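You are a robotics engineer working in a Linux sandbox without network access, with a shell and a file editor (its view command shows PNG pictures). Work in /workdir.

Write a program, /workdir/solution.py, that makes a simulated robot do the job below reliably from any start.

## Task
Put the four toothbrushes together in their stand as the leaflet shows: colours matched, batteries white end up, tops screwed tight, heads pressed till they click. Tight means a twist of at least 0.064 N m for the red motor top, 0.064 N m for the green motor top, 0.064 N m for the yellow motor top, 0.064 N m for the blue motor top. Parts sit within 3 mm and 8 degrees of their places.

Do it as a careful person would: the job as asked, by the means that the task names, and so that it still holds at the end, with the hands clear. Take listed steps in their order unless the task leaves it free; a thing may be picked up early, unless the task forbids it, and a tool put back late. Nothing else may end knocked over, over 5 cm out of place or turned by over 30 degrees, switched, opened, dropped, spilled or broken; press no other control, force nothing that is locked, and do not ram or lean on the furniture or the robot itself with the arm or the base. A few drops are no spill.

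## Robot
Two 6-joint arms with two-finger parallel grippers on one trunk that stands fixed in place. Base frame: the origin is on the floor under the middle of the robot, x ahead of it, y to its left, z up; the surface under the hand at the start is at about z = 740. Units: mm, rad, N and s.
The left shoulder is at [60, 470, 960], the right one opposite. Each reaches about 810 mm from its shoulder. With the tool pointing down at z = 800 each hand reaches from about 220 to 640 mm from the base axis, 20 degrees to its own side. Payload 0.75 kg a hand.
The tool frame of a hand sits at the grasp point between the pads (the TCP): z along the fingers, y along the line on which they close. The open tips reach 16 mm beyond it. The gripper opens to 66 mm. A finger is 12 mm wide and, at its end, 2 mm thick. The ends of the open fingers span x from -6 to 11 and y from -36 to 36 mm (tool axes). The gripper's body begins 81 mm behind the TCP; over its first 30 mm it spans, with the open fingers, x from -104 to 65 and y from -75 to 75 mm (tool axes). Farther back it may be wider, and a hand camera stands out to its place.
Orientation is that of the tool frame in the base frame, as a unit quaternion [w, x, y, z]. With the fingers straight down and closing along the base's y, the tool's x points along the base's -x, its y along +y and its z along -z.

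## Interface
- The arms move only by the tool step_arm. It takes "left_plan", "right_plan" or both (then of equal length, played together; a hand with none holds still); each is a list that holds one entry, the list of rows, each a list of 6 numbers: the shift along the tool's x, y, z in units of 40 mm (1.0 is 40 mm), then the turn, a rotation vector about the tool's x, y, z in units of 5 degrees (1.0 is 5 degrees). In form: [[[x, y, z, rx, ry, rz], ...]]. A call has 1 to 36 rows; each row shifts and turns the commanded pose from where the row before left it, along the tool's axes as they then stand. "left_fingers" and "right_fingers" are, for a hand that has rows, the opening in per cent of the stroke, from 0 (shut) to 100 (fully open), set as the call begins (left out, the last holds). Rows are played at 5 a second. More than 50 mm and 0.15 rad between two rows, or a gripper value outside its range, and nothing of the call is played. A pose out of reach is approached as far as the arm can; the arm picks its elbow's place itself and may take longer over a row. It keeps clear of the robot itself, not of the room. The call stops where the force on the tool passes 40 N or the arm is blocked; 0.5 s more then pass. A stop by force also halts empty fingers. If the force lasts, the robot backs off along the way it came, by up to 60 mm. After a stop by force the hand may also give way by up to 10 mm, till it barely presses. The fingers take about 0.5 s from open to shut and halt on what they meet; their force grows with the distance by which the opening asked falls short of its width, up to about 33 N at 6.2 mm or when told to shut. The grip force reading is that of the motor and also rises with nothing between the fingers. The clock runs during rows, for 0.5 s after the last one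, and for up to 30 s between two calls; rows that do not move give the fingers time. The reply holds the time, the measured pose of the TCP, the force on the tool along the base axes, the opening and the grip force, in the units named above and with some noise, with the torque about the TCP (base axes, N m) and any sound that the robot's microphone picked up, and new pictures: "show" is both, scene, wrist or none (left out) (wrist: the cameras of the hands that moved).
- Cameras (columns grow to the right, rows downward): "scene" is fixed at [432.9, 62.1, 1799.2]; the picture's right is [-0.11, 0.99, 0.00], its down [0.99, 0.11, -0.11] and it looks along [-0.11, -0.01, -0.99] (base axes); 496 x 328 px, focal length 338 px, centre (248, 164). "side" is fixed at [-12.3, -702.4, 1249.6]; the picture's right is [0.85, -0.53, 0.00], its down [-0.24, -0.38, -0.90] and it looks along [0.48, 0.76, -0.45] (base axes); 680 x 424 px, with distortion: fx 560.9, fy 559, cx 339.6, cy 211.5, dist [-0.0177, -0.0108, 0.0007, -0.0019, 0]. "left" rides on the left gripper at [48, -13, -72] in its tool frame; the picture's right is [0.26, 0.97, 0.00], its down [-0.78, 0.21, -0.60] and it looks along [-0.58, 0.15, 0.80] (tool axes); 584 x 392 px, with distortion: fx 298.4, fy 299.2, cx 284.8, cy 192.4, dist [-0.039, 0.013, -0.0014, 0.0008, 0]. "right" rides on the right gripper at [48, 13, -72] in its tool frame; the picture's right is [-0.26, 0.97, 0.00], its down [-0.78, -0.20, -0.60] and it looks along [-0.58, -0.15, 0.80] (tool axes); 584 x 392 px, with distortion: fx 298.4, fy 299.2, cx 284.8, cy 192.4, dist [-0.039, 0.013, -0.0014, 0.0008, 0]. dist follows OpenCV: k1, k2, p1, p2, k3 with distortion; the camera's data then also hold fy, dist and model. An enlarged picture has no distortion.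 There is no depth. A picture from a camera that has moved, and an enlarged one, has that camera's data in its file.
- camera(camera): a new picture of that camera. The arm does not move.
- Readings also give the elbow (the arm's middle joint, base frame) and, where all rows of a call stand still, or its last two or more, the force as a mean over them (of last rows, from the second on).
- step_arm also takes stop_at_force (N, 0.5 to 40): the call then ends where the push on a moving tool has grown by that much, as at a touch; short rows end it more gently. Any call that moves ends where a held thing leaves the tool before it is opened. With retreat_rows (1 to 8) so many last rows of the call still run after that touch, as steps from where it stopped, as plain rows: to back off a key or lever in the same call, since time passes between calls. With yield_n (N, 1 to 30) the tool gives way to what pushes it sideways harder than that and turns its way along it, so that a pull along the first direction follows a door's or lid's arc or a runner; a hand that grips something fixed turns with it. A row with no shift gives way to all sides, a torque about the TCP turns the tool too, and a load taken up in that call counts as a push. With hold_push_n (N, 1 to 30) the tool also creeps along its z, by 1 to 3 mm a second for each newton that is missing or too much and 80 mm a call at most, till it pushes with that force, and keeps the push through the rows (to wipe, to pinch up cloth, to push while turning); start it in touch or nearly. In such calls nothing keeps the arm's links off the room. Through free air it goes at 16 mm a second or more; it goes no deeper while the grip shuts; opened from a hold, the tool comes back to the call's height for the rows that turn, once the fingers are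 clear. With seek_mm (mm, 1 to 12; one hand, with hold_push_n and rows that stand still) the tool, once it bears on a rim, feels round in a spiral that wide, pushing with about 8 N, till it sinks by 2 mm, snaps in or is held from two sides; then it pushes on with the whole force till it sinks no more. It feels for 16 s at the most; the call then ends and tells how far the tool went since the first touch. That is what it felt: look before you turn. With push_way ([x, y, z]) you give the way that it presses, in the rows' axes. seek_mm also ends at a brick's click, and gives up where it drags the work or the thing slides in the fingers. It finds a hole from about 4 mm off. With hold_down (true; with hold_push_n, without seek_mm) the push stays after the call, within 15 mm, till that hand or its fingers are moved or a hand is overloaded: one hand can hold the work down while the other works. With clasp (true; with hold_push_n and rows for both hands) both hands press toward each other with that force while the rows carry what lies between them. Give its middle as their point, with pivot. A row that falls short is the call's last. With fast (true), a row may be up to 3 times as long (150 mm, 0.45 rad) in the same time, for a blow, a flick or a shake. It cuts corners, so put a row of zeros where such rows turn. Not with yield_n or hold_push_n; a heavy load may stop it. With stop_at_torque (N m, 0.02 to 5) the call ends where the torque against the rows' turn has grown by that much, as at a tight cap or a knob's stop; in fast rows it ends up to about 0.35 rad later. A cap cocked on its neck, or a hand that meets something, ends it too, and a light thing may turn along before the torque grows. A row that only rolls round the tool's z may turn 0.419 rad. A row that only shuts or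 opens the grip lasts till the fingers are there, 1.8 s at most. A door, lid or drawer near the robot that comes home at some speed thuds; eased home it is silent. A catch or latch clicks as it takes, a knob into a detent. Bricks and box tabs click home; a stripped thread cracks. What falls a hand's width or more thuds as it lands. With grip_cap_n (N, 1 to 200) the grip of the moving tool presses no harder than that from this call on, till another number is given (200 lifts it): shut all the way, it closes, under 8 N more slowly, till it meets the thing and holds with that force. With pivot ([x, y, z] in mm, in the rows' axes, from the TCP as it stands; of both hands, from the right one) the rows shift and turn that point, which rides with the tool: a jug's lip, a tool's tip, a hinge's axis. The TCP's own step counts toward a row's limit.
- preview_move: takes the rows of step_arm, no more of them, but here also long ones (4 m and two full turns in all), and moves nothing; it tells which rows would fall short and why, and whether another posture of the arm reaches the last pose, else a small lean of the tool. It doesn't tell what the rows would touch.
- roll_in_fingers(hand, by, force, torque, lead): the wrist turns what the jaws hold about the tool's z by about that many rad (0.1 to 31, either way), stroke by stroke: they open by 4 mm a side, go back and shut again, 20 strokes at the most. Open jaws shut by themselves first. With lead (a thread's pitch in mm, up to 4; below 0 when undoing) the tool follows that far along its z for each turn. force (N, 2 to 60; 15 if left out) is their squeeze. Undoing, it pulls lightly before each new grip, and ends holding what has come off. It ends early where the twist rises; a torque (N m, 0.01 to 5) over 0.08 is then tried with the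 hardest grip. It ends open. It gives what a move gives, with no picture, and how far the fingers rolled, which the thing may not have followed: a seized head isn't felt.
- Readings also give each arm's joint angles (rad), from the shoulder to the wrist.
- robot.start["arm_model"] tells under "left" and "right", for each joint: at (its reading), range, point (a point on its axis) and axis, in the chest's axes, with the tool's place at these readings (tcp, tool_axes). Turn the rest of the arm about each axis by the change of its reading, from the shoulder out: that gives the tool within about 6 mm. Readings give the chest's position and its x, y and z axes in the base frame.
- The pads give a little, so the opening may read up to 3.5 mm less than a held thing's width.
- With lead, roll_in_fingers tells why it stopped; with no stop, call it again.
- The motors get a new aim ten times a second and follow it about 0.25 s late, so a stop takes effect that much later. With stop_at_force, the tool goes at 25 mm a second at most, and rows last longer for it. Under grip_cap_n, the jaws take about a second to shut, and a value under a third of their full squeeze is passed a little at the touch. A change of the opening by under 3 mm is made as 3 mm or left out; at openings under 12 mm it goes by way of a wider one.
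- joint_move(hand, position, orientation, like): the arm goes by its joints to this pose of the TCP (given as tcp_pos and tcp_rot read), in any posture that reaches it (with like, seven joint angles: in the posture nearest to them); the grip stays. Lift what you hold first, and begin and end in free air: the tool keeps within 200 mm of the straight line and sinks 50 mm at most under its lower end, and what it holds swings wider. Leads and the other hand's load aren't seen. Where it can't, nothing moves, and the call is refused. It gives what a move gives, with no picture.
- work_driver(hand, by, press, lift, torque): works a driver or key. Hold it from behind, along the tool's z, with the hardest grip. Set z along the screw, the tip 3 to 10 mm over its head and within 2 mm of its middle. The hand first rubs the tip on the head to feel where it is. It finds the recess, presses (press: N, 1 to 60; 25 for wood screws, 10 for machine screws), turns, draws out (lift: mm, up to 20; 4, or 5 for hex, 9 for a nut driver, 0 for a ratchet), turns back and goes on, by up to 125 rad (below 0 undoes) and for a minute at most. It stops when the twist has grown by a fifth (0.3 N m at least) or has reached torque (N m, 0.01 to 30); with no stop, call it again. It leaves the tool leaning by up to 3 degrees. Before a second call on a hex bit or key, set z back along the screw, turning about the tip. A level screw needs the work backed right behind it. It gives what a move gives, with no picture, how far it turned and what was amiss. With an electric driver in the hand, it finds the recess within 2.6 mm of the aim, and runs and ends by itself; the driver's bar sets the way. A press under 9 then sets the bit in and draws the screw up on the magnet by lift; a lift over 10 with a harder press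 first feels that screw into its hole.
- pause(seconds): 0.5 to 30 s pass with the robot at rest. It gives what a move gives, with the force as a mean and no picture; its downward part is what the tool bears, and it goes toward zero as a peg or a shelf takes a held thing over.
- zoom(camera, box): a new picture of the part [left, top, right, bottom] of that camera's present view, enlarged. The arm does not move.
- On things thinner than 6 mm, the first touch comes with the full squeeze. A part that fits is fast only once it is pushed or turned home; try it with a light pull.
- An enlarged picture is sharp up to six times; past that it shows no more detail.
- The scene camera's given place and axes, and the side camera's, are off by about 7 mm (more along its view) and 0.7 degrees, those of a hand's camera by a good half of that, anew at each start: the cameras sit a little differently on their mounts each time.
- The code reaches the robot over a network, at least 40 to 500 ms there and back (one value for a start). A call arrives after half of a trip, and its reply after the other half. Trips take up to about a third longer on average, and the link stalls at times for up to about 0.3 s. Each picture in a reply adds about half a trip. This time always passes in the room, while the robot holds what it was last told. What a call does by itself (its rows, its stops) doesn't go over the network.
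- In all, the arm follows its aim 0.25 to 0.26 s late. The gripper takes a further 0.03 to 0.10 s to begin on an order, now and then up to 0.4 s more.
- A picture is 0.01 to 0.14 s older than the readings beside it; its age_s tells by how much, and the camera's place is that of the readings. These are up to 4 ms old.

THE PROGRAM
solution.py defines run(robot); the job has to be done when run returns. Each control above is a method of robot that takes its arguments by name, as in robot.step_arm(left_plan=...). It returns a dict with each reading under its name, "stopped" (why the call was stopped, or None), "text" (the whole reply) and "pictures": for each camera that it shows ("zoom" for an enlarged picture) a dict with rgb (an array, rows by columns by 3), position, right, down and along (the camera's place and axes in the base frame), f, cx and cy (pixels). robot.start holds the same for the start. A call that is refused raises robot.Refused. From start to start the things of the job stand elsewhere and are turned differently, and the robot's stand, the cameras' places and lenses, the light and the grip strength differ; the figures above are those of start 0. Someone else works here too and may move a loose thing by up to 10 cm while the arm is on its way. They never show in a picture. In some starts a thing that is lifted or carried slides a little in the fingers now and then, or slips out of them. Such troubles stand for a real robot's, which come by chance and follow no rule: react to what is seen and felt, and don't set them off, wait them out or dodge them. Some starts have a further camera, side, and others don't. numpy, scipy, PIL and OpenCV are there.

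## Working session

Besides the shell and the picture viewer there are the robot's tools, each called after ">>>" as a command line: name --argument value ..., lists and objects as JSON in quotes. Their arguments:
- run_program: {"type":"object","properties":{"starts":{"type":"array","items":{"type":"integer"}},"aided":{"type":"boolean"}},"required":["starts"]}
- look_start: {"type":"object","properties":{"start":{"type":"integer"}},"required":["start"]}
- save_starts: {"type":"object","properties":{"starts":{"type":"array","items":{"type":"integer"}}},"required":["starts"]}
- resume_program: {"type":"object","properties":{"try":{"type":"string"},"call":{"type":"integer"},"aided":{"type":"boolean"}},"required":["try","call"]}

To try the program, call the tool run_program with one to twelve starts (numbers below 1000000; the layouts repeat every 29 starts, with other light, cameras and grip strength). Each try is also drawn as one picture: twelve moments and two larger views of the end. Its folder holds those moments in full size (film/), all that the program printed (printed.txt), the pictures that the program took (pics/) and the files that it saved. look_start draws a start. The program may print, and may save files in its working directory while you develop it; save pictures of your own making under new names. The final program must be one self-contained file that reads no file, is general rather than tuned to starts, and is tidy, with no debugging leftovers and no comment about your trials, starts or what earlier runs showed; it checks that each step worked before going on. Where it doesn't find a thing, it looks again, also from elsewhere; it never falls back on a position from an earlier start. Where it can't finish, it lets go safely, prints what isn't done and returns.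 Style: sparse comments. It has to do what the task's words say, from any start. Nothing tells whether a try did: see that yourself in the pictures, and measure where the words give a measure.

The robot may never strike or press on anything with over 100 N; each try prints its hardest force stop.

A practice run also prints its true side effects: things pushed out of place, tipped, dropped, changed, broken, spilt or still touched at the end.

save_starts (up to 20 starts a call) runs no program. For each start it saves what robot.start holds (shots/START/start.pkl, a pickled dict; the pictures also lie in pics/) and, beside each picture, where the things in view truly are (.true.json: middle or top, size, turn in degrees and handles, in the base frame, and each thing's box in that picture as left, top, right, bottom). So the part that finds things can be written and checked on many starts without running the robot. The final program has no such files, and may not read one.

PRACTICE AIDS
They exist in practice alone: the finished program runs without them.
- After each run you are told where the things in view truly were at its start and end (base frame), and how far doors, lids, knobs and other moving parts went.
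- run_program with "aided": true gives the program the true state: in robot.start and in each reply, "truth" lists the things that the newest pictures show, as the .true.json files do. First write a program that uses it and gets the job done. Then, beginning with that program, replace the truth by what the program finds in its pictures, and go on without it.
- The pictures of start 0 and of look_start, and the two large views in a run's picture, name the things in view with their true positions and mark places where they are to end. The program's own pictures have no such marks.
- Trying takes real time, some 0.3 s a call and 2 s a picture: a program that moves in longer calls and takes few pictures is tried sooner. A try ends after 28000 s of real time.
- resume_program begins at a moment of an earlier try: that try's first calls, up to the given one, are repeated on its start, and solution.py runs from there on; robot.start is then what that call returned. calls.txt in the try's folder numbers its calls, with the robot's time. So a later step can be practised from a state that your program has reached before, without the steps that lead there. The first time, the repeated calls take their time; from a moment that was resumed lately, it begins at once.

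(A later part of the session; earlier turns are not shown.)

```bash
cd /workdir && wc -l src/* && cat src/70_job.py
```

```text
   122 src/10_geometry.py
   185 src/20_vision.py
   217 src/30_parts.py
   126 src/35_stand.py
    34 src/38_hand.py
   328 src/40_arm.py
    83 src/45_eyes.py
   184 src/50_finding.py
   235 src/55_plans.py
   317 src/60_handling.py
   288 src/70_job.py
  2119 total


# ---------------------------------------------------------------- the job

class Job(Hands):
    """The steps of the leaflet."""

    def on(self, brush, height):
        return pose(self.world.stand.T[:3, :3], brush.point(height))

    def align(self, arm, view, brush, height):
        """Shift a view, and its hand, so that a brush is seen in its place near a height."""
        trial, ray = copy(brush), unit(brush.point(height) - view.eye)
        trial.covered = max(brush.covered, FLOOR + min(height, SEAT['ring']) - 45)
        prior = block_diag(np.linalg.inv(arm.doubt + 0.3 * np.eye(3)), 1e8 * np.eye(3))
        share = brush.solids and fit_part(trial, [view], prior, (6, 4, 2.5, 1.5, 0.8, 0.5),
                                          self.world.things(brush), height, blind=30)
        shift = brush.point(height) - trial.point(height)
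        if not share or share < (0.56 if arm.held else 0.45) or norm(shift) > 9:
            arm.doubt = arm.doubt + 0.3 * np.eye(3)
            return False
        view.T = shifted(view.T, shift)
        arm.correct(shift)
        arm.doubt = 0.04 * np.eye(3) + ray @ arm.doubt @ ray * np.outer(ray, ray)
        return True

    def sight(self, arm, brush, views=None):
        """Measure where the held part is over a brush, in a view of each hand. False if it is not seen."""
        part = arm.held
        X = np.vstack([swollen(part.hull(), 5), circle(brush.point(ENTRY[part.kind] - 25), 17)[0]])
        views = views or {hand: self.eyes.close_up(hand, X) for hand in self.arms}
        for hand, view in views.items():
            self.align(hand, view, brush, ENTRY[part.kind])
        return self.see_held(arm, views[arm], views[self.other(arm)], [brush] if brush.solids else [])

    def insert(self, arm, brush):
        """Bring the held part over its brush and down into it, or onto it, while the other hand watches."""
        part, spy = arm.held, self.other(arm)
        kind, entry = part.kind, ENTRY[part.kind]
        enough, clear = entry - {'top': 2, 'head': 2.5, 'handle': 24}.get(kind, 12), max(brush.length - entry, 0)
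        fall = 4 + int(entry - min(RELEASE[kind], entry - 3)) // 3

        def over(gap, aside=0, lean=0 * EX):
            T = self.on(brush, entry + gap)
            return twisted(T, np.r_[aside * way, lean], T[:3, 3]) @ inv(arm.hold)

        def height():
            return part.point(0)[2] - FLOOR

        way, tried, (before, beyond) = EX, [], DRAW[kind]
        self.travel(arm, over(clear + 26))
        for attempt in range(6):
            if attempt % 2 == 0:
                tried.append(self.watch(spy, brush.point(entry + 5), [brush, part],
                                        [arm.T, over(clear + 7), over(RELEASE[kind] - entry)], tried))
                seen = self.sight(arm, brush, {spy: tried[-1], arm: self.view(arm)})
                if self.world.cost(arm, over(0), arm.reading('gripper_width'), PLACING[:2], [part]) == np.inf:
                    raise Trouble(f'the {part} has slid too far in the fingers')
                way, lean = plan_draw(self.world, arm, self.on(brush, entry))
            if lean.any() or abs(height() - entry - clear - 22) > 8 or norm((part.point(0) - brush.foot)[:2]) > 6:
                arm.line(over(clear + 16, 0, lean), 6)
            arm.line(over(clear + 7, 0, lean), 4, rest=2)
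            if not self.sight(arm, brush) and not seen:
                raise Trouble(f'the {part} is not seen in the fingers')
            arm.settle(over(clear + 3.5, 0 if clear else before, lean), 2.5, 1 if lean.any() else 0.7, 2)
            if clear:
                # the top first passes over the battery, which then keeps it from straying
                arm.line(over(3.5, 0, lean), 2, rest=1, free=False)
                arm.line(over(3, before, lean), 2, free=False)
            if not clear or height() < entry + 5.3:
                arm.line(over(-1.5, before, lean), 2, free=False)
                if lean.any():
                    arm.draw([over(-1, beyond, lean), over(-1, beyond * 0.7), over(-1)], fall)
                else:
                    arm.bear_down(2.5, rest=fall)
                if height() > enough and (attempt or not clear):
                    arm.bear_down(4, rest=3, seek_mm=3)
                if clear:
                    self.sight(arm, brush)
                if height() < enough:
                    return
            arm.line(shifted(arm.T, (entry + clear + 16 - height()) * UP), 6)
        raise Trouble(f'the {part} does not go in')

    def inspect(self, spy, brush, part):
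        """Look for a part that was let go on a brush, if need be from more sides. True if it is there."""
        seat, tried = SEAT[part.kind], []
        part.T, part.covered = self.on(brush, seat), FLOOR + (ENTRY[part.kind] + 1) * (part.kind in ('handle', 'battery'))
        for count in range(4):
            if count or np.abs(spy.q - PARK).max() < 0.3:
                spy = self.other(spy) if count % 2 else spy
                self.park(self.other(spy))
                tried.append(self.watch(spy, brush.point(max(seat + 15, ENTRY[part.kind] + 5)), [brush], tried=tried))
            close = self.eyes.close_up(spy, swollen(np.vstack([part.hull(), brush.point(seat - 20)]), 12))
            self.align(spy, close, brush, seat)
            best = (0.45, None)
            for lift in (0, 5, 10, 16):
                trial = copy(part)
                trial.T = shifted(part.T, lift * UP)
                share = fit_part(trial, [close], certainty([0.4, 0.4, 3, 0.5, 0.5, 15]), others=self.world.things(brush))
                if share > best[0] + 0.03:
                    best = (share, trial.T)
            if best[1] is not None:
                part.T = best[1]
                break
        part.covered = -np.inf
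        return best[1] is not None

    def turn_top(self, brush, stroke, alone):
        """Take the top of a brush and turn it clockwise, one stroke each time that this is resumed."""
        arm, opening = stroke.arm, WIDTH['top'] + 10
        poses = pose(p=brush.foot) @ stroke.poses
        view = self.view(arm, self.travel(arm, backed(poses[0], 60), alone, opening=opening, rest=2, show='wrist'))
        self.align(arm, view, brush, SEAT['top'] + 20)
        arm.settle(backed(poses[0], 38), 10, 2.5, 9, poses[0][:3, 2])
        path = list(arm.solve_all(poses)[0])
        while True:
            arm.settle(poses[0], 10, 1.5, 4)
            arm.close(WIDTH['top'], 200 if alone else 15)
            if alone:
                arm.bear_down(3, thinned(path, arm.q - path[0]))
            else:
                arm.follow(thinned(path, arm.q - path[0]), rest=1, free=False)
            arm.open(opening)
            yield stroke.sweep
            arm.follow(thinned(path[::-1]))

    def run_down(self, brush):
        """Screw a top down with one hand; at the end the handle turns along."""
        stroke = min((plan_stroke(self.world, arm, brush) for arm in self.arms), key=by_cost)
        if stroke.poses is not None:
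            turned = 0
            for sweep in self.turn_top(brush, stroke, True):
                turned += sweep
                if turned > 6.3 * np.pi:
                    break
            self.withdraw(stroke.arm, distance=55, prefer=-stroke.arm.T[:3, 2])
        brush.slack = 1

    def tighten(self, brush):
        """Hold the handle and turn the top till it sinks no more and the fingers slip on it."""
        holder, hold, stroke = plan_hold(self.world, self.arms, brush)
        T = pose(p=brush.foot) @ hold
        view = self.view(holder, self.travel(holder, backed(T, 55), opening=WIDTH['handle'] + 8, rest=2, show='wrist'))
        self.align(holder, view, brush, SEAT['top'])
        holder.settle(backed(T, 22), 10, 1.5, 3, T[:3, 2])
        holder.settle(T, 8, 1.2, 2.5, T[:3, 2])
        holder.close(WIDTH['handle'])
        top = Part('top', brush.colour, self.on(brush, SEAT['top']))
        before, turned, total = self.top_height(holder, top), 0, 0
        for sweep in self.turn_top(brush, stroke, False):
            turned, total = turned + sweep, total + sweep
            if turned > 80 * DEG:
                now = self.top_height(holder, top)
                tight = before - now < 0.45 * PITCH * turned / (2 * np.pi) and holder.grips(WIDTH['handle'])
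                before, turned = now, 0
                if tight or total > 8 * np.pi:
                    break
        self.withdraw(stroke.arm, distance=55, prefer=-stroke.arm.T[:3, 2])
        self.park(stroke.arm)
        holder.open(WIDTH['handle'] + 8)
        self.withdraw(holder, distance=55, prefer=-holder.T[:3, 2])
        if top.point(0)[2] > FLOOR + SEAT['top'] + 3.5:
            self.run_down(brush)
            raise Trouble(f'the {top} had not caught its thread')
        if not tight:
            raise Trouble(f'the {top} is not tight')
        brush.slack = 0

    def top_height(self, holder, top):
        """The height of the top's foot over the fingers that hold the handle."""
        close = self.eyes.close_up(holder, swollen(top.hull()[:64], 10))
        if fit_part(top, [close], certainty([1, 1, 4, 0.5, 0.5, 1]), (6, 3, 1.5, 0.8, 0.5)) < 0.25:
            raise Trouble(f'the {top} is not seen')
        return (top.point(0) - holder.T[:3, 3]) @ top.axis

    def choose(self, kind, brush):
        """The loose part that goes on a brush next."""
        for _ in range(3):
            if self.stale:
                self.survey()
            parts = [p for p in self.world.parts if p.kind == kind and p.colour not in set(COLOURS) - {brush.colour}]
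            if parts:
                side = np.sign(brush.foot[1] - self.world.stand.T[1, 3])
                return max(parts, key=lambda part: (self.world.perched(part), side * part.middle[1]))
            self.stale = True
        raise Trouble(f'no {kind} for the {brush} is to be found')

    def place(self, part, brush, avoid):
        """Take a part and let it go on a brush. Gives the hand that is free to watch."""
        goal = self.on(brush, RELEASE[part.kind])
        for _ in range(4):
            move = self.grip(part, goal, avoid)
            arm = move.arm
            if part.kind == 'head' and norm(part.point(0) - goal[:3, 3]) < 12 and part.axis[2] > 0.98:
                # a head that is on the shaft would lift the brush, so it is put right where it is
                arm.line(pose(goal[:3, :3], part.point(0)) @ inv(arm.hold), rest=1, free=False)
                break
            self.withdraw(arm)
            if move.final:
                self.insert(arm, brush)
                break
            self.set_down(arm, move.goal, move.opening)
            avoid.pop()
        else:
            raise Trouble(f'no grip on the {part} suits its place')
        brush.clicked = part.kind == 'head' and (arm.press(range(8, 37, 4)) or brush.clicked)
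        arm.open(move.opening)
        self.world.parts.remove(part)
        self.loose.remove((part.kind, part.colour))
        brush.newcomer = part
        self.withdraw(arm, distance=55)
        return self.other(arm)

    def mount(self, kind, brush, avoid):
        """Put the next part on a brush, and see that it sits right."""
        if any(arm.held for arm in self.arms):
            raise Trouble('a hand is not free')
        spy = self.arms[0] if brush.newcomer else self.place(self.choose(kind, brush), brush, avoid)
        part = brush.newcomer
        seen = self.inspect(spy, brush, part)
        brush.newcomer = None
        off = twist(self.on(brush, SEAT[kind]), part.T, part.point(0))
        if kind == 'head':
            right = brush.clicked and (not seen or off[2] < 4 and abs(off[5]) < 5.5 * DEG)
        else:
            right = seen and off[2] < (8.5 if kind == 'top' else 3)
        if right:
            return brush.add(kind)
        self.loose.append((part.kind, part.colour))
        self.world.parts.append(part)
        self.stale = self.stale or not seen
        raise Trouble(f'the {part} is not in its place')

    def attempt(self, step, *arguments, tries=6):
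        for count in range(tries):
            try:
                return step(*arguments)
            except Trouble as trouble:
                print(f'Trying again: {trouble}.' if count + 1 < tries else f'Giving up: {trouble}.')
                self.let_go()
        raise Trouble('a step failed every time')

    def hardship(self, kind, brush):
        try:
            return Planner(self.world, self.arms, self.choose(kind, brush)).plan(self.on(brush, RELEASE[kind])).cost
        except Trouble:
            return np.inf

    def assemble(self):
        brushes = [self.world.brushes[self.world.stand.colours[k]] for k in (0, 3, 2, 1)]
        for kind in SEAT:
            while waiting := [brush for brush in brushes if kind not in brush.kinds or brush.slack]:
                brush = max(waiting, key=lambda brush: brush.slack)
                if brush.slack:
                    self.attempt(self.run_down if brush.slack > 1 else self.tighten, brush)
                    continue
                if self.hardship(kind, brush) > 14:
                    brush = min(waiting, key=lambda brush: self.hardship(kind, brush))
                self.attempt(self.mount, kind, brush, [])

    def report(self):
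        for brush in self.world.brushes.values() if self.world else ():
            missing = [kind for kind in SEAT if kind not in brush.kinds] + ['tightening'] * bool(brush.slack)
            if missing:
                print(f'Not done on the {brush}: {", ".join(missing)}.')


def thinned(path, offset=0):
    """A path with as few rows as its turns allow."""
    step = 4 if np.abs(np.diff(path, axis=0))[:, :5].max() < 0.01 else 1
    return [q + offset for q in path[step:-1:step] + path[-1:]]


def run(robot):
    job = Job(robot)
    try:
        job.calibrate()
        job.assemble()
        print('All four toothbrushes are put together.')
    except Trouble as trouble:
        print(f'Stopped: {trouble}.')
        job.report()
    for arm in job.arms if job.world else ():
        try:
            job.park(arm)
        except Trouble as trouble:
            print(f'The {arm.side} arm stays where it is: {trouble}.')
```

```bash
cd /workdir && cat src/60_handling.py
```

```text
# ---------------------------------------------------------------- moving about and handling parts

PARK = np.array([0, -0.8, 2, 0, 1.5, 0])
# changes of shoulder and elbow that take the hand up and in
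RAISES = [np.array([0, -a, b, 0, 0, 0]) for a, b in
          ((0.04, 0), (0.12, 0), (0.2, 0), (0.3, 0.15), (0.42, 0.15), (0.6, 0.4))]
# views in the stand's axes for the left arm: x, y, distance, heading, tilt, roll
CALIBRATION = [(0, 60, 330, 40, 20, -40), (0, 90, 260, 45, 15, -95), (0, 60, 260, 45, 10, 15),
               (0, 60, 260, -20, 45, 20), (0, 30, 260, 70, 35, -40), (0, -30, 280, 30, 50, -30),
               (0, 30, 220, 0, 25, -80), (0, -40, 240, 40, 15, 30)]
SURVEY = [(-140, -20, 310, 80, 15, 0), (-80, 60, 320, 45, 0, 0), (-150, 250, 300, -50, 5, 0),
          (-60, 270, 320, 0, -5, 0), (110, 280, 320, 35, 15, 0), (110, 280, 340, -20, 20, 0)]
LOOSE = ([(kind, colour) for kind in ('top', 'handle') for colour in COLOURS] + [('battery', 'purple')] * 4
         + [('head', 'cyan')] * 4 + [('ring', colour) for colour in COLOURS])


class Hands:
    """Both arms, their eyes and what they know of the table."""

    def __init__(self, robot):
        self.link = Link(robot)
        self.arms = [Arm(self.link, side) for side in ('left', 'right')]
        self.eyes = Eyes(self.link, self.arms)
        self.world, self.loose, self.stale, self.surveys = None, list(LOOSE), True, 0

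    def other(self, arm):
        return self.arms[arm is self.arms[0]]

    def room(self, arm, poses, opening=0, skip=()):
        return self.world.room(np.array(poses), arm.balls(opening), [arm.held, *skip], self.other(arm).bulk())

    def swing(self, arm, q, **options):
        """Go to a posture over everything that is in the way."""
        arm.correct(-arm.nudge)
        best = (np.inf,)
        for i, j in sorted(np.ndindex(len(RAISES), len(RAISES)), key=sum):
            stops = [arm.q, arm.q + RAISES[i], q + RAISES[j], q][i == 0:]
            stops[0] = arm.q
            path = [p for a, b in zip(stops, stops[1:]) for p in arm.swing(b, a)]
            fine = np.linspace([arm.q] + path[:-1], path, 3)[1:].swapaxes(0, 1).reshape(-1, 6)
            poses = np.array([arm.T] + [arm.tool(p) for p in fine])
            room = self.room(arm, poses, options.get('opening', 0))
            gone = np.r_[0, np.cumsum(norm(np.diff(poses[:, :3, 3], axis=0)))]
            lack = (np.min([room[0] + 0.2 * gone, room[-1] + 0.2 * (gone[-1] - gone)], 0).clip(None, 22) - room).max()
            if lack < best[0] - 1 and ((arm.low < fine) & (fine < arm.high + 0.05))[:, 1:3].all():
                best = (lack, path, room.min() - min(room[0], room[-1], 2))
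            if lack < 2:
                break
        if len(best) == 1 or best[2] < 0:
            raise Trouble('no free way was found')
        return arm.follow(best[1], **options)

    def travel(self, arm, T, alone=True, **options):
        q = arm.solve(T, 0.01)
        if q is None:
            raise Trouble('a pose is out of reach')
        if alone:
            self.park(self.other(arm))
        return self.swing(arm, q, **options)

    def park(self, arm):
        if np.abs(arm.q - PARK).max() > 0.15:
            self.swing(arm, PARK)

    def withdraw(self, arm, skip=(), distance=45, prefer=UP):
        """Back out along the straight way that leaves the most room."""
        ways = [prefer, UP, -arm.T[:3, 2], *unit(UP + circle(0, 0.4, count=8)[0]), *unit(UP + circle(0, 1, count=8)[0])]
        rooms = [self.room(arm, shifted(arm.T, np.outer([0.15, 0.3, 0.5, 0.75, 1], way) * distance), skip=skip)
                 .clip(None, 6).mean() + 1.5 * way @ prefer for way in ways]
        for k in np.argsort(rooms)[::-1]:
            path = arm.straight(shifted(arm.T, distance * ways[k]), 12)
            if path:
                return arm.follow(path)

    def view(self, arm, reply=None):
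        reply = reply or self.link.call('camera', camera=arm.side)
        return self.eyes.hand_view(arm, reply['pictures'][arm.side], self.world.things())

    def watch(self, spy, target, skip, poses=(), tried=()):
        """Post a hand where it sees a point from aside while the other goes through some poses."""
        world, other = self.world, self.other(spy)
        R = tool_axes(np.arange(-100, 101, 10) * DEG, np.arange(25, 66, 10)[:, None] * DEG).reshape(-1, 3, 3)
        T = np.array([spy.aim(target, distance, axes) for axes in R for distance in (190, 225, 260)])
        sights = apply(T, spy.camera[:3, 3]) - target
        rays = pose(np.array([turn_onto(UP, way) for way in unit(sights)]), target)
        beam = np.c_[np.outer(np.arange(8, 170, 7), UP), np.full(24, 4)]
        free = world.room(rays, beam, skip, placed((*poses, other.T)[0], other.balls()), ground=False)
        behind = world.leaflet.distance(apply(rays, np.outer(np.arange(40, 400, 20), -UP))).min(1)
        cost = (world.cost(spy, T, STROKE, [(0, 0), (30, 0)], other=other.bulk(*poses), margin=6)
                + 3 * ramp(free, 8, -8) + ramp(behind, 30, 10) + 12 * (rays[:, 2, 2] - 0.36) ** 2 + norm(sights) / 150)
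        for view in tried:
            cost += 3 * ramp(unit(sights) @ unit(view.eye - target), 0.85, 0.97)
        for _ in range(4):
            k = cost.argmin()
            try:
                return self.view(spy, self.travel(spy, T[k], alone=False, opening=STROKE, rest=2, show='wrist'))
            except Trouble:
                cost[norm(T[:, :3, 3] - T[k, :3, 3]) < 50] = np.inf
        raise Trouble(f'the {spy.side} hand finds no place to watch from')

    def tour(self, arm, stations, turn=0):
        views = []
        for x, y, distance, heading, tilt, roll in stations:
            R = tool_axes(arm.sign * (heading + turn) * DEG, tilt * DEG) @ rot_z(-arm.sign * roll * DEG)
            T = arm.aim(apply(self.world.stand.T, [x, -arm.sign * y, DECK - 8]), distance, R)
            if arm.solve(T) is not None and T[2, 3] > FLOOR + 120:
                try:
                    views.append(self.view(arm, self.travel(arm, T, opening=STROKE, rest=2, show='wrist')))
                except Trouble:
                    continue
        return views

    def calibrate(self):
        for arm in self.arms:
            arm.follow(arm.swing(PARK))
        self.scene_views()
        self.world = World(self.eyes.stand)
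        for arm in self.arms:
            for turn in (0, 15, -15):
                if len(arm.sightings) < 6:
                    self.tour(arm, CALIBRATION, turn)
            if len(arm.sightings) < 6:
                raise Trouble(f'the {arm.side} hand does not see the stand')

    def scene_views(self):
        for name in ['scene', 'scene'] + ['side'] * ('side' in self.eyes.gains):
            try:
                return self.eyes.fixed_views(name)
            except Trouble:
                continue
        if self.world is None:
            raise Trouble('the stand is not to be seen')
        return []

    def survey(self):
        """Find all loose parts afresh, each time from somewhat other places."""
        turn = (0, 18, -18)[self.surveys % 3]
        views = [view for arm in self.arms[::-1] for view in self.tour(arm, SURVEY, turn)]
        for arm in self.arms:
            self.park(arm)
        self.identify(views + self.scene_views())

    def identify(self, views):
        world = self.world
        world.leaflet, world.cloths = world.leaflet or Leaflet(views, world.stand), Cloths(views)
        spots = grid((200, 780), (-520, 620), 4)
        spots = spots[world.cloths.distance(spots + TABLE * UP) > 8]
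        world.parts, self.stale, self.surveys = [], False, self.surveys + 1
        for kind, colour in self.loose:
            part = search(kind, colour, views, spots, world.stand, world.things(), [world.leaflet])
            if part:
                part.T = shifted(part.T, -world.stand.distance(part.hull()).min() * UP)
                world.parts.append(part)

    def refind(self, part, view, radius):
        """Seek a part near its last place in one view."""
        stand, others = self.world.stand, self.world.things(part)
        starts = [shifted(part.T, min(radius / 3, 7) * way) for way in (0 * UP, EX, -EX, EY, -EY)]
        perched = self.world.perched(part)
        found = not perched and search(part.kind, part.colour, [view], around(part.middle, radius, 1.5 + radius / 50),
                                       stand, others)
        best = (0.45, None)
        for T in starts + ([found.T] if found else []):
            trial = Part(part.kind, part.colour, T)
            share = fit_part(trial, [view], resting(trial, 5, 2), (6, 3.5, 2, 1.2, 0.8), others)
            share -= 0.02 * abs(stand.distance(trial.hull()).min()) * (not perched)
            if share > best[0] + 0.02:
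                best = (share, trial.T)
        part.T = part.T if best[1] is None else best[1]
        return best[1] is not None

    def audit(self, view, but):
        """Make sure that the loose parts in a view are still where they were."""
        for part in self.world.parts:
            X, normals, names = part.surface()
            own = (names == part.colour) & (apply(part.T, X)[:, 2] > part.middle[2] - 6)
            uv = view.project(apply(part.T, X[own]))
            if part is not but and not self.world.perched(part) and view.shows(uv, 15).all() and norm(view.eye - part.middle) < 400:
                evidence = Evidence([view], self.world.things(part))
                spots = around(part.T[:3, 3], 6, 3) + part.T[2, 3] * UP
                shown = evidence.share(part.colour, spots, X[own] @ part.T[:3, :3].T).max()
                seen = view.at(evidence.free[0], uv).mean()
                hides_itself = part.kind == 'battery' and abs(unit(view.eye - part.middle) @ part.axis) > 0.9
                if seen > 0.8 and shown < 0.05 and not hides_itself and not self.refind(part, view, 120):
                    self.stale = True
                    raise Trouble(f'the {part} has been moved')

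    def measure(self, arm, part, view):
        """Measure a loose part and its neighbours in a hand's view. False if it lies elsewhere."""
        world, before = self.world, part.middle
        if not self.refind(part, view, 20) and not self.refind(part, view, 130):
            self.stale = True
            raise Trouble(f'the {part} is not where it was')
        if norm(part.middle - before) > 30:
            return False
        close = self.eyes.close_up(arm, swollen(part.hull(), 10))
        self.refind(part, close, 6)
        if not world.perched(part):
            sunk = np.clip(-world.stand.distance(part.hull()).min(), -5, 5) * UP
            part.T, view.T = shifted(part.T, sunk), shifted(view.T, sunk)
            arm.correct(sunk)
        self.audit(view, part)
        for other in world.parts:
            if other is not part and norm(other.middle - part.middle) < 100:
                trial = copy(other)
                if fit_part(trial, [view], resting(trial, 3, 0.3), (5, 3, 1.5, 1), world.things(other)) > 0.55:
                    other.T = trial.T
        return True

    def grip(self, part, goal, avoid):
        """Close a hand on a part with a grasp that suits the goal, or a place where the grip can be changed."""
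        move = Planner(self.world, self.arms, part, avoid).plan(goal)
        for attempt in range(5):
            arm = move.arm
            view = self.view(arm, self.travel(arm, self.standoff(part, move), opening=move.opening,
                                              rest=2, show='wrist'))
            measured = self.measure(arm, part, view)
            move = Planner(self.world, [arm] if attempt > 1 and measured else self.arms, part, avoid).plan(goal)
            way = twist(arm.T, self.standoff(part, move), arm.T[:3, 3])
            if measured and move.arm is arm and norm(way[:3]) < 35 and norm(way[3:]) < 25 * DEG:
                break
        else:
            raise Trouble(f'no grasp of the {part} was settled on')
        T = part.T @ move.take
        avoid.append(move.take)
        if norm(way[:3]) > 4 or norm(way[3:]) > 3 * DEG:
            arm.settle(backed(self.standoff(part, move), -10), 10, 3.5, 9, T[:3, 2], opening=move.opening)
        arm.settle(backed(T, 8), 10, 1.2, 3, T[:3, 2], opening=move.opening)
        arm.settle(T, 4, 1.5, 1.5)
        arm.close(WIDTH[part.kind])
        arm.held, arm.hold = part, shifted(inv(move.give), apply(inv(arm.T), T[:3, 3]) * [1, 0, 1])
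        arm.refresh()
        return move

    def standoff(self, part, move):
        T = part.T @ move.take
        proud = 16 - apply(inv(T), part.hull())[:, 2].min()
        for back in np.arange(proud + 26, 0, -8):
            if move.arm.solve(backed(T, back), 0.03) is not None:
                break
        return backed(T, back)

    def see_held(self, arm, own, second=None, others=()):
        """Measure how a part sits in the fingers, even if it has slid or swung in them. False if it is not seen.
        A second view, of the other hand, also tells where the fingers are."""
        part, views = arm.held, [own, second] if second else [own]
        if arm.reading('gripper_width') < 2:
            raise Trouble(f'the {part} has slipped out')
        if second:
            arm.doubt = arm.doubt + 0.4 * np.eye(3)
            own.doubt, second.doubt = 0 * arm.doubt, arm.doubt + self.other(arm).doubt

        def fit(T, play):
            trial = Part(part.kind, part.colour, T)
            share = fit_part(trial, views, certainty(play, arm.T[:3, :3]), others=others, focus=0)
            return share * (trial.distance(apply(arm.T, 10 * UP)) < 8), trial.T, views[-1].slip

        best = fit(part.T, [1.5, 0.8, 1.5, 1.5, 4, 1.5])
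        if best[0] < 0.6:
            other = max((fit(T, [3, 0.8, 3, 1.5, 8, 1.5]) for T in slides(arm, views, others)), key=lambda f: f[0])
            best = other if other[0] > best[0] + 0.08 else best
        share, T, slip = best
        if share > 0.36:
            arm.hold = inv(arm.T) @ T
            arm.correct(arm.doubt @ np.linalg.solve(second.doubt, slip) if second else 0)
        return share > 0.36

    def set_down(self, arm, goal, opening):
        part = arm.held
        reply = self.travel(arm, shifted(goal @ inv(arm.hold), 40 * UP), rest=2, show='wrist')
        view = self.view(arm, reply)
        self.audit(view, part)
        self.see_held(arm, view)
        self.see_held(arm, self.eyes.close_up(arm, swollen(part.hull(), 10)))
        T = goal @ inv(arm.hold)
        arm.line(shifted(T, 25 * UP), 8)
        arm.line(shifted(T, 6 * UP), 6)
        arm.bear_down(1.5, rest=7)
        arm.open(opening)
        part.T = shifted(goal, (part.middle - apply(goal, part.length / 2 * UP)) * [1, 1, 0])
        self.withdraw(arm, prefer=-arm.T[:3, 2])

    def put_away(self, arm):
        """Set down whatever a hand holds, on the handiest free spot."""
        part, opening = arm.held, WIDTH[arm.held.kind] + 10
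        goals = np.array([T @ pose(rot_z(SPINS)) for T in Planner(self.world, [arm], part).rest_poses()])
        for drop in (0, 4, 10, 20):
            there = shifted(goals.reshape(-1, 4, 4), drop * UP)
            cost = self.world.cost(arm, there @ inv(arm.hold), opening, PLACING, [part])
            cost += 30 * bool(drop) * there[:, 2, 2]
            if cost.min() < np.inf:
                self.stale = self.stale or drop > 0
                return self.set_down(arm, there[cost.argmin()], opening)
        raise Trouble(f'there is no place for the {part}')

    def let_go(self):
        """Bring both hands to a safe, empty state, whatever has happened."""
        for arm in sorted(self.arms, key=lambda arm: -arm.T[2, 3]):
            for _ in range(3):
                try:
                    if arm.held and arm.reading('gripper_width') < 2:
                        arm.held, self.stale = None, True
                    if not arm.held and arm.opening == 0:
                        arm.open(arm.reading('gripper_width') + 9)
                    if self.room(arm, [arm.T])[0] < 12:
                        self.withdraw(arm, prefer=UP if arm.held else -arm.T[:3, 2])
                    if arm.held:
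                        self.put_away(arm)
                    break
                except Trouble:
                    self.stale = True


def swollen(X, margin):
    return X + margin * unit(X - X.mean(0))
```

```bash
cd /workdir && cat src/40_arm.py
```

```text
# ---------------------------------------------------------------- arms

UPPER_ARM, FOREARM, HAND = np.array([59.55, 0, 300]), 300.0, 199.744
TOOL = rot_y(np.pi / 2)
DOWN = rot_y(np.pi)
STROKE = 66.0
JOINTS = [0, 1, 3, 4, 5, 6]
# calibration: shift of the base, joint offsets, sag of the joints per N m, camera mount
SPREAD = np.r_[[12, 12, 6], np.array([2, 1, 1, 4, 2, 3]) * DEG,
               np.array([1e-3, 0.04, 0.08, 0.5, 0.5, 0.5]) * DEG, [4, 4, 6], [0.45 * DEG] * 3]
SOFTNESS = 1e-3 / np.array([200, 270, 450, 150, 300, 20])
SLACK = certainty([0.3, 0.3, 0.3, 0.07, 0.07, 0.07])


class Link:
    """The robot and its latest readings."""

    def __init__(self, robot):
        self.robot, self.readings = robot, robot.start

    def call(self, control, **arguments):
        try:
            reply = getattr(self.robot, control)(**arguments)
        except self.robot.Refused as refusal:
            raise Trouble(f'{control} was refused: {refusal}') from None
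        if 'left_tcp_pos' in reply:
            self.readings = reply
        return reply


class Arm:
    """An arm with its calibration. q are true joint angles, read and command those of the motors."""

    def __init__(self, link, side):
        self.link, self.side, self.sign = link, side, 1 if side == 'right' else -1
        start = link.readings
        model = start['arm_model'][side]
        self.shoulder = np.add(start['chest position'], model['point'][1]).round()
        self.low, self.high = np.array(model['range'])[JOINTS].T
        self.mount = inv(self.read_pose()) @ camera_pose(start['pictures'][side])
        self.fix, self.spread = np.zeros(len(SPREAD)), np.diag(SPREAD ** 2)
        self.sightings = []
        self.opening, self.held, self.hold = STROKE, None, None
        self.nudge, self.doubt = np.zeros(3), 4 * np.eye(3)
        self.refresh()
        self.command, self.sense, self.wider = self.read, np.ones(6), np.zeros(6)

    def reading(self, name):
        return self.link.readings[f'{self.side}_{name}']

    def read_pose(self):
        return pose(Rotation.from_quat(np.roll(self.reading('tcp_rot'), -1)).as_matrix(),
                    self.reading('tcp_pos'))

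    def chain(self, q):
        """The tool's pose, a point on each joint's axis, and the axes."""
        s = self.sign
        R1 = rot_z(s * q[0])
        elbow = self.shoulder + R1 @ rot_y(q[1]) @ UPPER_ARM
        R3 = R1 @ rot_y(q[1] + q[2] - np.pi / 2)
        wrist = elbow + FOREARM * R3[:, 0]
        R5 = R3 @ rot_x(s * q[3]) @ rot_y(q[4])
        T = pose(R5 @ rot_x(s * q[5]) @ TOOL, wrist + HAND * R5[:, 0])
        return (T, np.array([self.shoulder, self.shoulder, elbow, wrist, wrist, wrist]),
                np.array([s * UP, R1[:, 1], R1[:, 1], s * R3[:, 0], R5[:, 1], s * R5[:, 0]]))

    def jacobian(self, q, about):
        _, points, axes = self.chain(q)
        return np.vstack([np.cross(axes, about - self.base - points).T, axes.T])

    def weight(self, q):
        """Roughly the torque of gravity at each joint."""
        T, points, axes = self.chain(q)
        moment = np.zeros((6, 3))
        for mass, centre, joints in ((0.8, 0.3 * points[1] + 0.7 * points[2], 2),
                                     (0.8, points[2:4].mean(0), 3),
                                     (0.9, apply(T, [-8, 0, -105]), 6)):
            moment[:joints] += mass * (centre - points[:joints])
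        return 0.00981 * (moment[:, 0] * axes[:, 1] - moment[:, 1] * axes[:, 0])

    def error(self, q):
        return self.fix[3:9] + self.fix[9:15] * self.weight(q)

    @property
    def base(self):
        return self.fix[:3] + self.nudge

    def tool(self, q):
        return shifted(self.chain(q)[0], self.base)

    @property
    def camera(self):
        """The camera's pose in the tool's axes."""
        return self.mount @ pose(exp_rot(self.fix[18:]), self.fix[15:18])

    def solve_all(self, T):
        """Joint angles for poses of the tool, and the room that they leave to every limit."""
        x, y, z = np.moveaxis(T[..., :3, 3] - self.base - HAND * T[..., :3, 2] - self.shoulder, -1, 0)
        a, r = norm(UPPER_ARM), np.hypot(x, y)
        d = np.hypot(r, z)
        lean = np.arctan2(r, z) - np.arccos(np.clip((a * a + d * d - FOREARM ** 2) / (2 * a * d), -1, 1))
        heading, pitch = np.arctan2(y, x), np.arctan2(a * np.cos(lean) - z, r - a * np.sin(lean))
        M = np.swapaxes(rot_z(heading) @ rot_y(pitch), -1, -2) @ T[..., :3, :3] @ TOOL.T
        q2, s = lean - np.arctan2(UPPER_ARM[0], UPPER_ARM[2]), self.sign
        q = np.stack([s * heading, q2, pitch + np.pi / 2 - q2, s * np.arctan2(M[..., 1, 0], -M[..., 2, 0]),
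                      np.arccos(np.clip(M[..., 0, 0], -1, 1)), s * np.arctan2(M[..., 0, 1], M[..., 0, 2])], -1)
        motors = q - self.fix[3:9]
        room = np.minimum(motors - self.low, self.high - motors).min(-1)
        return q, np.min([room, (a + FOREARM - 1 - d) / 100, (r - 110) / 200, (q[..., 4] - 0.2) / 2], 0)

    def solve(self, T, margin=0.05):
        q, room = self.solve_all(T)
        return q if room > margin else None

    def refresh(self):
        """Take in the readings; the tool's pose adds digits to the joint angles."""
        q, T = np.array(self.reading('joint angles'))[JOINTS], self.read_pose()
        model = self.chain(q)[0]
        scale = np.array([10] * 3 + [1600] * 3)
        J = self.jacobian(q, model[:3, 3] + self.base) * scale[:, None]
        self.read = q + np.linalg.solve(J.T @ J + np.eye(6) * 1e7,
                                        J.T @ (twist(model, T, model[:3, 3]) * scale))
        self.q = self.read + self.error(self.read)
        self.T = self.tool(self.q)
        if self.held:
            self.held.T = self.T @ self.hold

    def balls(self, opening=0):
        """The hand and what it holds, in the tool's axes."""
        hand = hand_balls(max(self.reading('gripper_width'), opening), self.sign)
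        return np.vstack([hand, self.held.balls(self.hold)]) if self.held else hand

    def bulk(self, *poses):
        """The forearm as it stands and the hand, there and at more poses, as balls."""
        elbow, wrist = self.chain(self.q)[1][2:4] + self.base
        forearm = np.c_[np.linspace(elbow, wrist, 8), np.full(8, 42)]
        return np.vstack([forearm] + [placed(T, self.balls()) for T in (self.T, *poses)])

    def aim(self, target, distance, R, down=-0.25):
        """The pose with these axes from which the camera sees the target ahead of the fingers."""
        C = self.camera
        return pose(R, target - R @ (distance * C[:3, :3] @ unit([0, down, 1]) + C[:3, 3]))

    def correct(self, shift):
        """Take the hand to lie this far from where it was thought to be, until it travels on."""
        self.nudge = self.nudge + shift
        self.refresh()

    def camera_at(self, read):
        """The camera's true pose at these motor angles and its change with the calibration."""
        q = read + self.error(read)
        T = self.tool(q) @ self.camera
        J = self.jacobian(q, T[:3, 3])
        return T, np.hstack([np.eye(6, 3), J, J * self.weight(read), np.kron(np.eye(2), T[:3, :3])])

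    def learn(self, read, T, H, g):
        """Add a sighting of the stand and fit the calibration to all of them."""
        slack = H @ np.linalg.inv(H + SLACK)
        self.sightings.append((read, T, H - slack @ H, g - slack @ g))
        self.nudge = np.zeros(3)
        for _ in range(4 if len(self.sightings) < 10 else 1):
            A, b = np.diag(SPREAD ** -2.0), -self.fix / SPREAD ** 2
            for read, T, H, g in self.sightings:
                model, J = self.camera_at(read)
                off = twist(T, model, T[:3, 3])
                trust = 1 if len(self.sightings) < 10 else 1 / (1 + off @ H @ off / 60)
                A, b = A + trust * J.T @ H @ J, b + trust * J.T @ (g - H @ off)
            self.spread = np.linalg.inv(A)
            self.fix = self.fix + self.spread @ b
        self.refresh()

    def lag(self, q, sense):
        """How far friction leaves the motors from their command as they turn up (1) or down (-1)."""
        load = self.weight(q)[1]
        return np.where(sense > 0, [-2.3, -1.3 * load, -5.5, -2, 0.5, -3],
                        [2.3, 3.7 * load, 2.5, 2, 4, 3]) * 1e-3 - sense * self.wider

    def follow(self, path, opening=None, rest=0, free=True, **options):
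        """Go through true joint angles, one to a row, with commands that take up the friction."""
        at, before, commands = self.read, self.sense, [self.command]
        for q in path:
            want = q - self.error(q)
            moves = np.abs(want - at) > 8e-4
            self.sense = np.where(moves, np.sign(want - at), self.sense)
            at = np.where(moves, want, at)
            commands.append(np.where(moves, at - self.lag(q, self.sense), commands[-1]))
        reply = self.play(commands + commands[-1:] * rest, opening, **options)
        if free:
            surprise = (self.read - at) * (commands[-1] != commands[0])
            self.command = self.command + 0.55 * surprise
            self.wider = np.clip(self.wider - 0.06 * surprise * (self.sense - before), -1.5e-3, 6e-3)
        return reply

    def play(self, commands, opening=None, show=None, **options):
        """Send a chain of motor commands, of which the first is the present one."""
        rows, A = [], self.chain(commands[0])[0]
        for a, b in zip(commands, commands[1:]):
            D, roll = inv(A) @ self.chain(b)[0], (a == b)[:5].all()
            count = int(max(norm(D[:3, 3]) / 44, norm(log_rot(D[:3, :3])) / (0.4 if roll else 0.135))) + 1
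            for k in range(1, count + 1):
                B = self.chain(a + (b - a) * k / count)[0]
                D, A = inv(A) @ B, B
                rows.append(np.r_[D[:3, 3] / 40, log_rot(D[:3, :3]) / (5 * DEG)].round(9).tolist())
        if opening is not None and not self.held:
            self.opening = float(np.clip(opening, 0, STROKE))
            options[f'{self.side}_fingers'] = 100 * self.opening / STROKE
        rows = rows or [[0.0] * 6]
        while rows:
            batch, rows = rows[:36], rows[36:]
            if show and not rows:
                options['show'] = show
            reply = self.link.call('step_arm', **{f'{self.side}_plan': [batch]}, **options)
            if reply['stopped']:
                break
        self.refresh()
        self.command = commands[-1]
        if reply['stopped']:
            self.command = self.read
        elif 'hold_push_n' in options:
            self.recover_command(A[:3, :3])
        if reply['stopped'] and 'hold_push_n' not in options:
            raise Trouble(reply['stopped'])
        return reply

    def recover_command(self, R):
        """A push has moved the command. It has kept its axes R; the joints with little play tell the rest."""
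        guess = self.read - self.lag(self.q, self.sense)
        J = self.jacobian(guess, np.zeros(3))[3:]
        gain = J.T * np.array([2, 14, 6, 3, 3, 4])[:, None] ** 2
        self.command = guess + gain @ np.linalg.solve(J @ gain, log_rot(R @ self.chain(guess)[0][:3, :3].T))

    def straight(self, T, step=20, start=None):
        """Joint angles along the straight way to a pose, or None."""
        A = self.T if start is None else start
        d = twist(A, T, A[:3, 3])
        count = int(max(norm(d[:3]) / step, norm(d[3:]) / 0.1)) + 1
        path = [self.solve(twisted(A, d * k / count, A[:3, 3]), 0) for k in range(count + 1)]
        if any(q is None for q in path) or np.abs(np.diff(path, axis=0)).max() > 0.6:
            return None
        return path[1:]

    def swing(self, q, start=None):
        """Joint angles along an even turn of all joints, easing out at the end."""
        q0 = self.q if start is None else start
        poses = [self.chain(q0 + (q - q0) * t)[0] for t in np.linspace(0, 1, 7)]
        steps = np.array([twist(a, b, a[:3, 3]) for a, b in zip(poses, poses[1:])])
        count = int(6 * max(norm(steps[:, :3]).max() / 40, norm(steps[:, 3:]).max() / 0.13)) + 1
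        return [q0 + (q - q0) * t for t in np.r_[1:count, count - 0.3, count] / count]

    def foot(self, T):
        """The point that fine moves are for: the foot of the held part, else the grasp point."""
        return (T @ self.hold if self.held else T)[:3, 3]

    def line(self, T, step=20, **options):
        """Go straight. The shoulder has much play, so the other joints spare it a small turn back."""
        path = self.straight(T, step)
        if path is None:
            raise Trouble('the straight way is out of reach')
        ahead = (np.array(path)[:, 1] - self.q[1]) * self.sense[1]
        behind = np.maximum.accumulate(np.maximum(ahead, 0)) - ahead
        if behind.max() < 0.01:
            K = np.linalg.inv(self.jacobian(path[-1], self.foot(T))) * [0.15, 0.15, 0.7, 0.01, 0.01, 0.01]
            path = path + np.outer(behind * self.sense[1], K @ K[1] / (K[1] @ K[1]))
        return self.follow(path, **options)

    def settle(self, T, step, across, along, way=UP, **options):
        """Go to a pose, and correct till it is met closely enough across a way and along it."""
        self.line(T, step, rest=1, **options)
        for _ in range(3):
            off = self.foot(T) - self.foot(self.T)
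            if norm(np.cross(off, way)) < across and abs(off @ way) < along:
                break
            self.line(shifted(T, -np.clip(off @ way, -along / 2, along / 2) * way), rest=1)
        if norm(self.foot(T) - self.foot(self.T)) > along + 6:
            raise Trouble(f'the {self.side} hand does not get to its place')

    def close(self, width, force=200):
        self.follow([], opening=0, rest=3, grip_cap_n=force)
        if not self.grips(width):
            raise Trouble('the fingers did not close on the part')

    def grips(self, width):
        return -3.5 < self.reading('gripper_width') - width < 1.5

    def open(self, opening):
        self.held = None
        self.follow([], opening=opening, rest=2)

    def bear_down(self, force, path=(), rest=0, **options):
        """Keep pushing straight down, through a path or at rest. The shoulder's play is taken up first."""
        self.sense = np.where(np.arange(6) == 1, 1, self.sense)
        play = (self.read - self.lag(self.q, self.sense) - self.command) * (np.arange(6) == 1)
        if play[1] > 0.008:
            self.play([self.command, self.command + play])
        return self.follow(path, rest=rest, free=False, hold_push_n=force,
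                           push_way=(-self.T[2, :3]).tolist(), **options)

    def draw(self, poses, rest):
        """Go through some poses while bearing down lightly, and go on bearing down."""
        path, start = [], self.T
        for T in poses:
            T = shifted(T, (self.foot(self.T) - self.foot(T))[2] * UP)
            leg, start = self.straight(T, 1.6, start), T
            if leg is None:
                raise Trouble('the straight way is out of reach')
            path += leg
        path = np.array(path)
        path[:, 1] = np.maximum.accumulate(np.maximum(path[:, 1], self.q[1]))
        self.bear_down(2.5, [self.q] * 2 + list(path), rest)

    def press(self, forces):
        """Press straight down with one force after the other, till it clicks; then ease off."""
        start, trim = self.T, np.zeros(6)
        J = self.jacobian(self.q, start[:3, 3])
        self.sense = np.where(J[2] < 0, 1, -1)
        lag = self.lag(self.q, self.sense)
        for force in forces:
            T = shifted(start, (self.T[2, 3] - start[2, 3]) * UP)
            q = self.solve_all(T)[0]
            reply = self.play([self.command] + [q - self.error(q) - lag - force * SOFTNESS * J[2] + trim] * 3)
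            trim += 0.7 * np.linalg.solve(J, twist(self.T, T, T[:3, 3]) * [1, 1, 0, 1, 1, 1])
            clicked = any(word in reply['text'] for word in ('click', 'snap'))
            if clicked:
                break
        self.play([self.command] + [self.read - lag] * 2)
        return clicked
```

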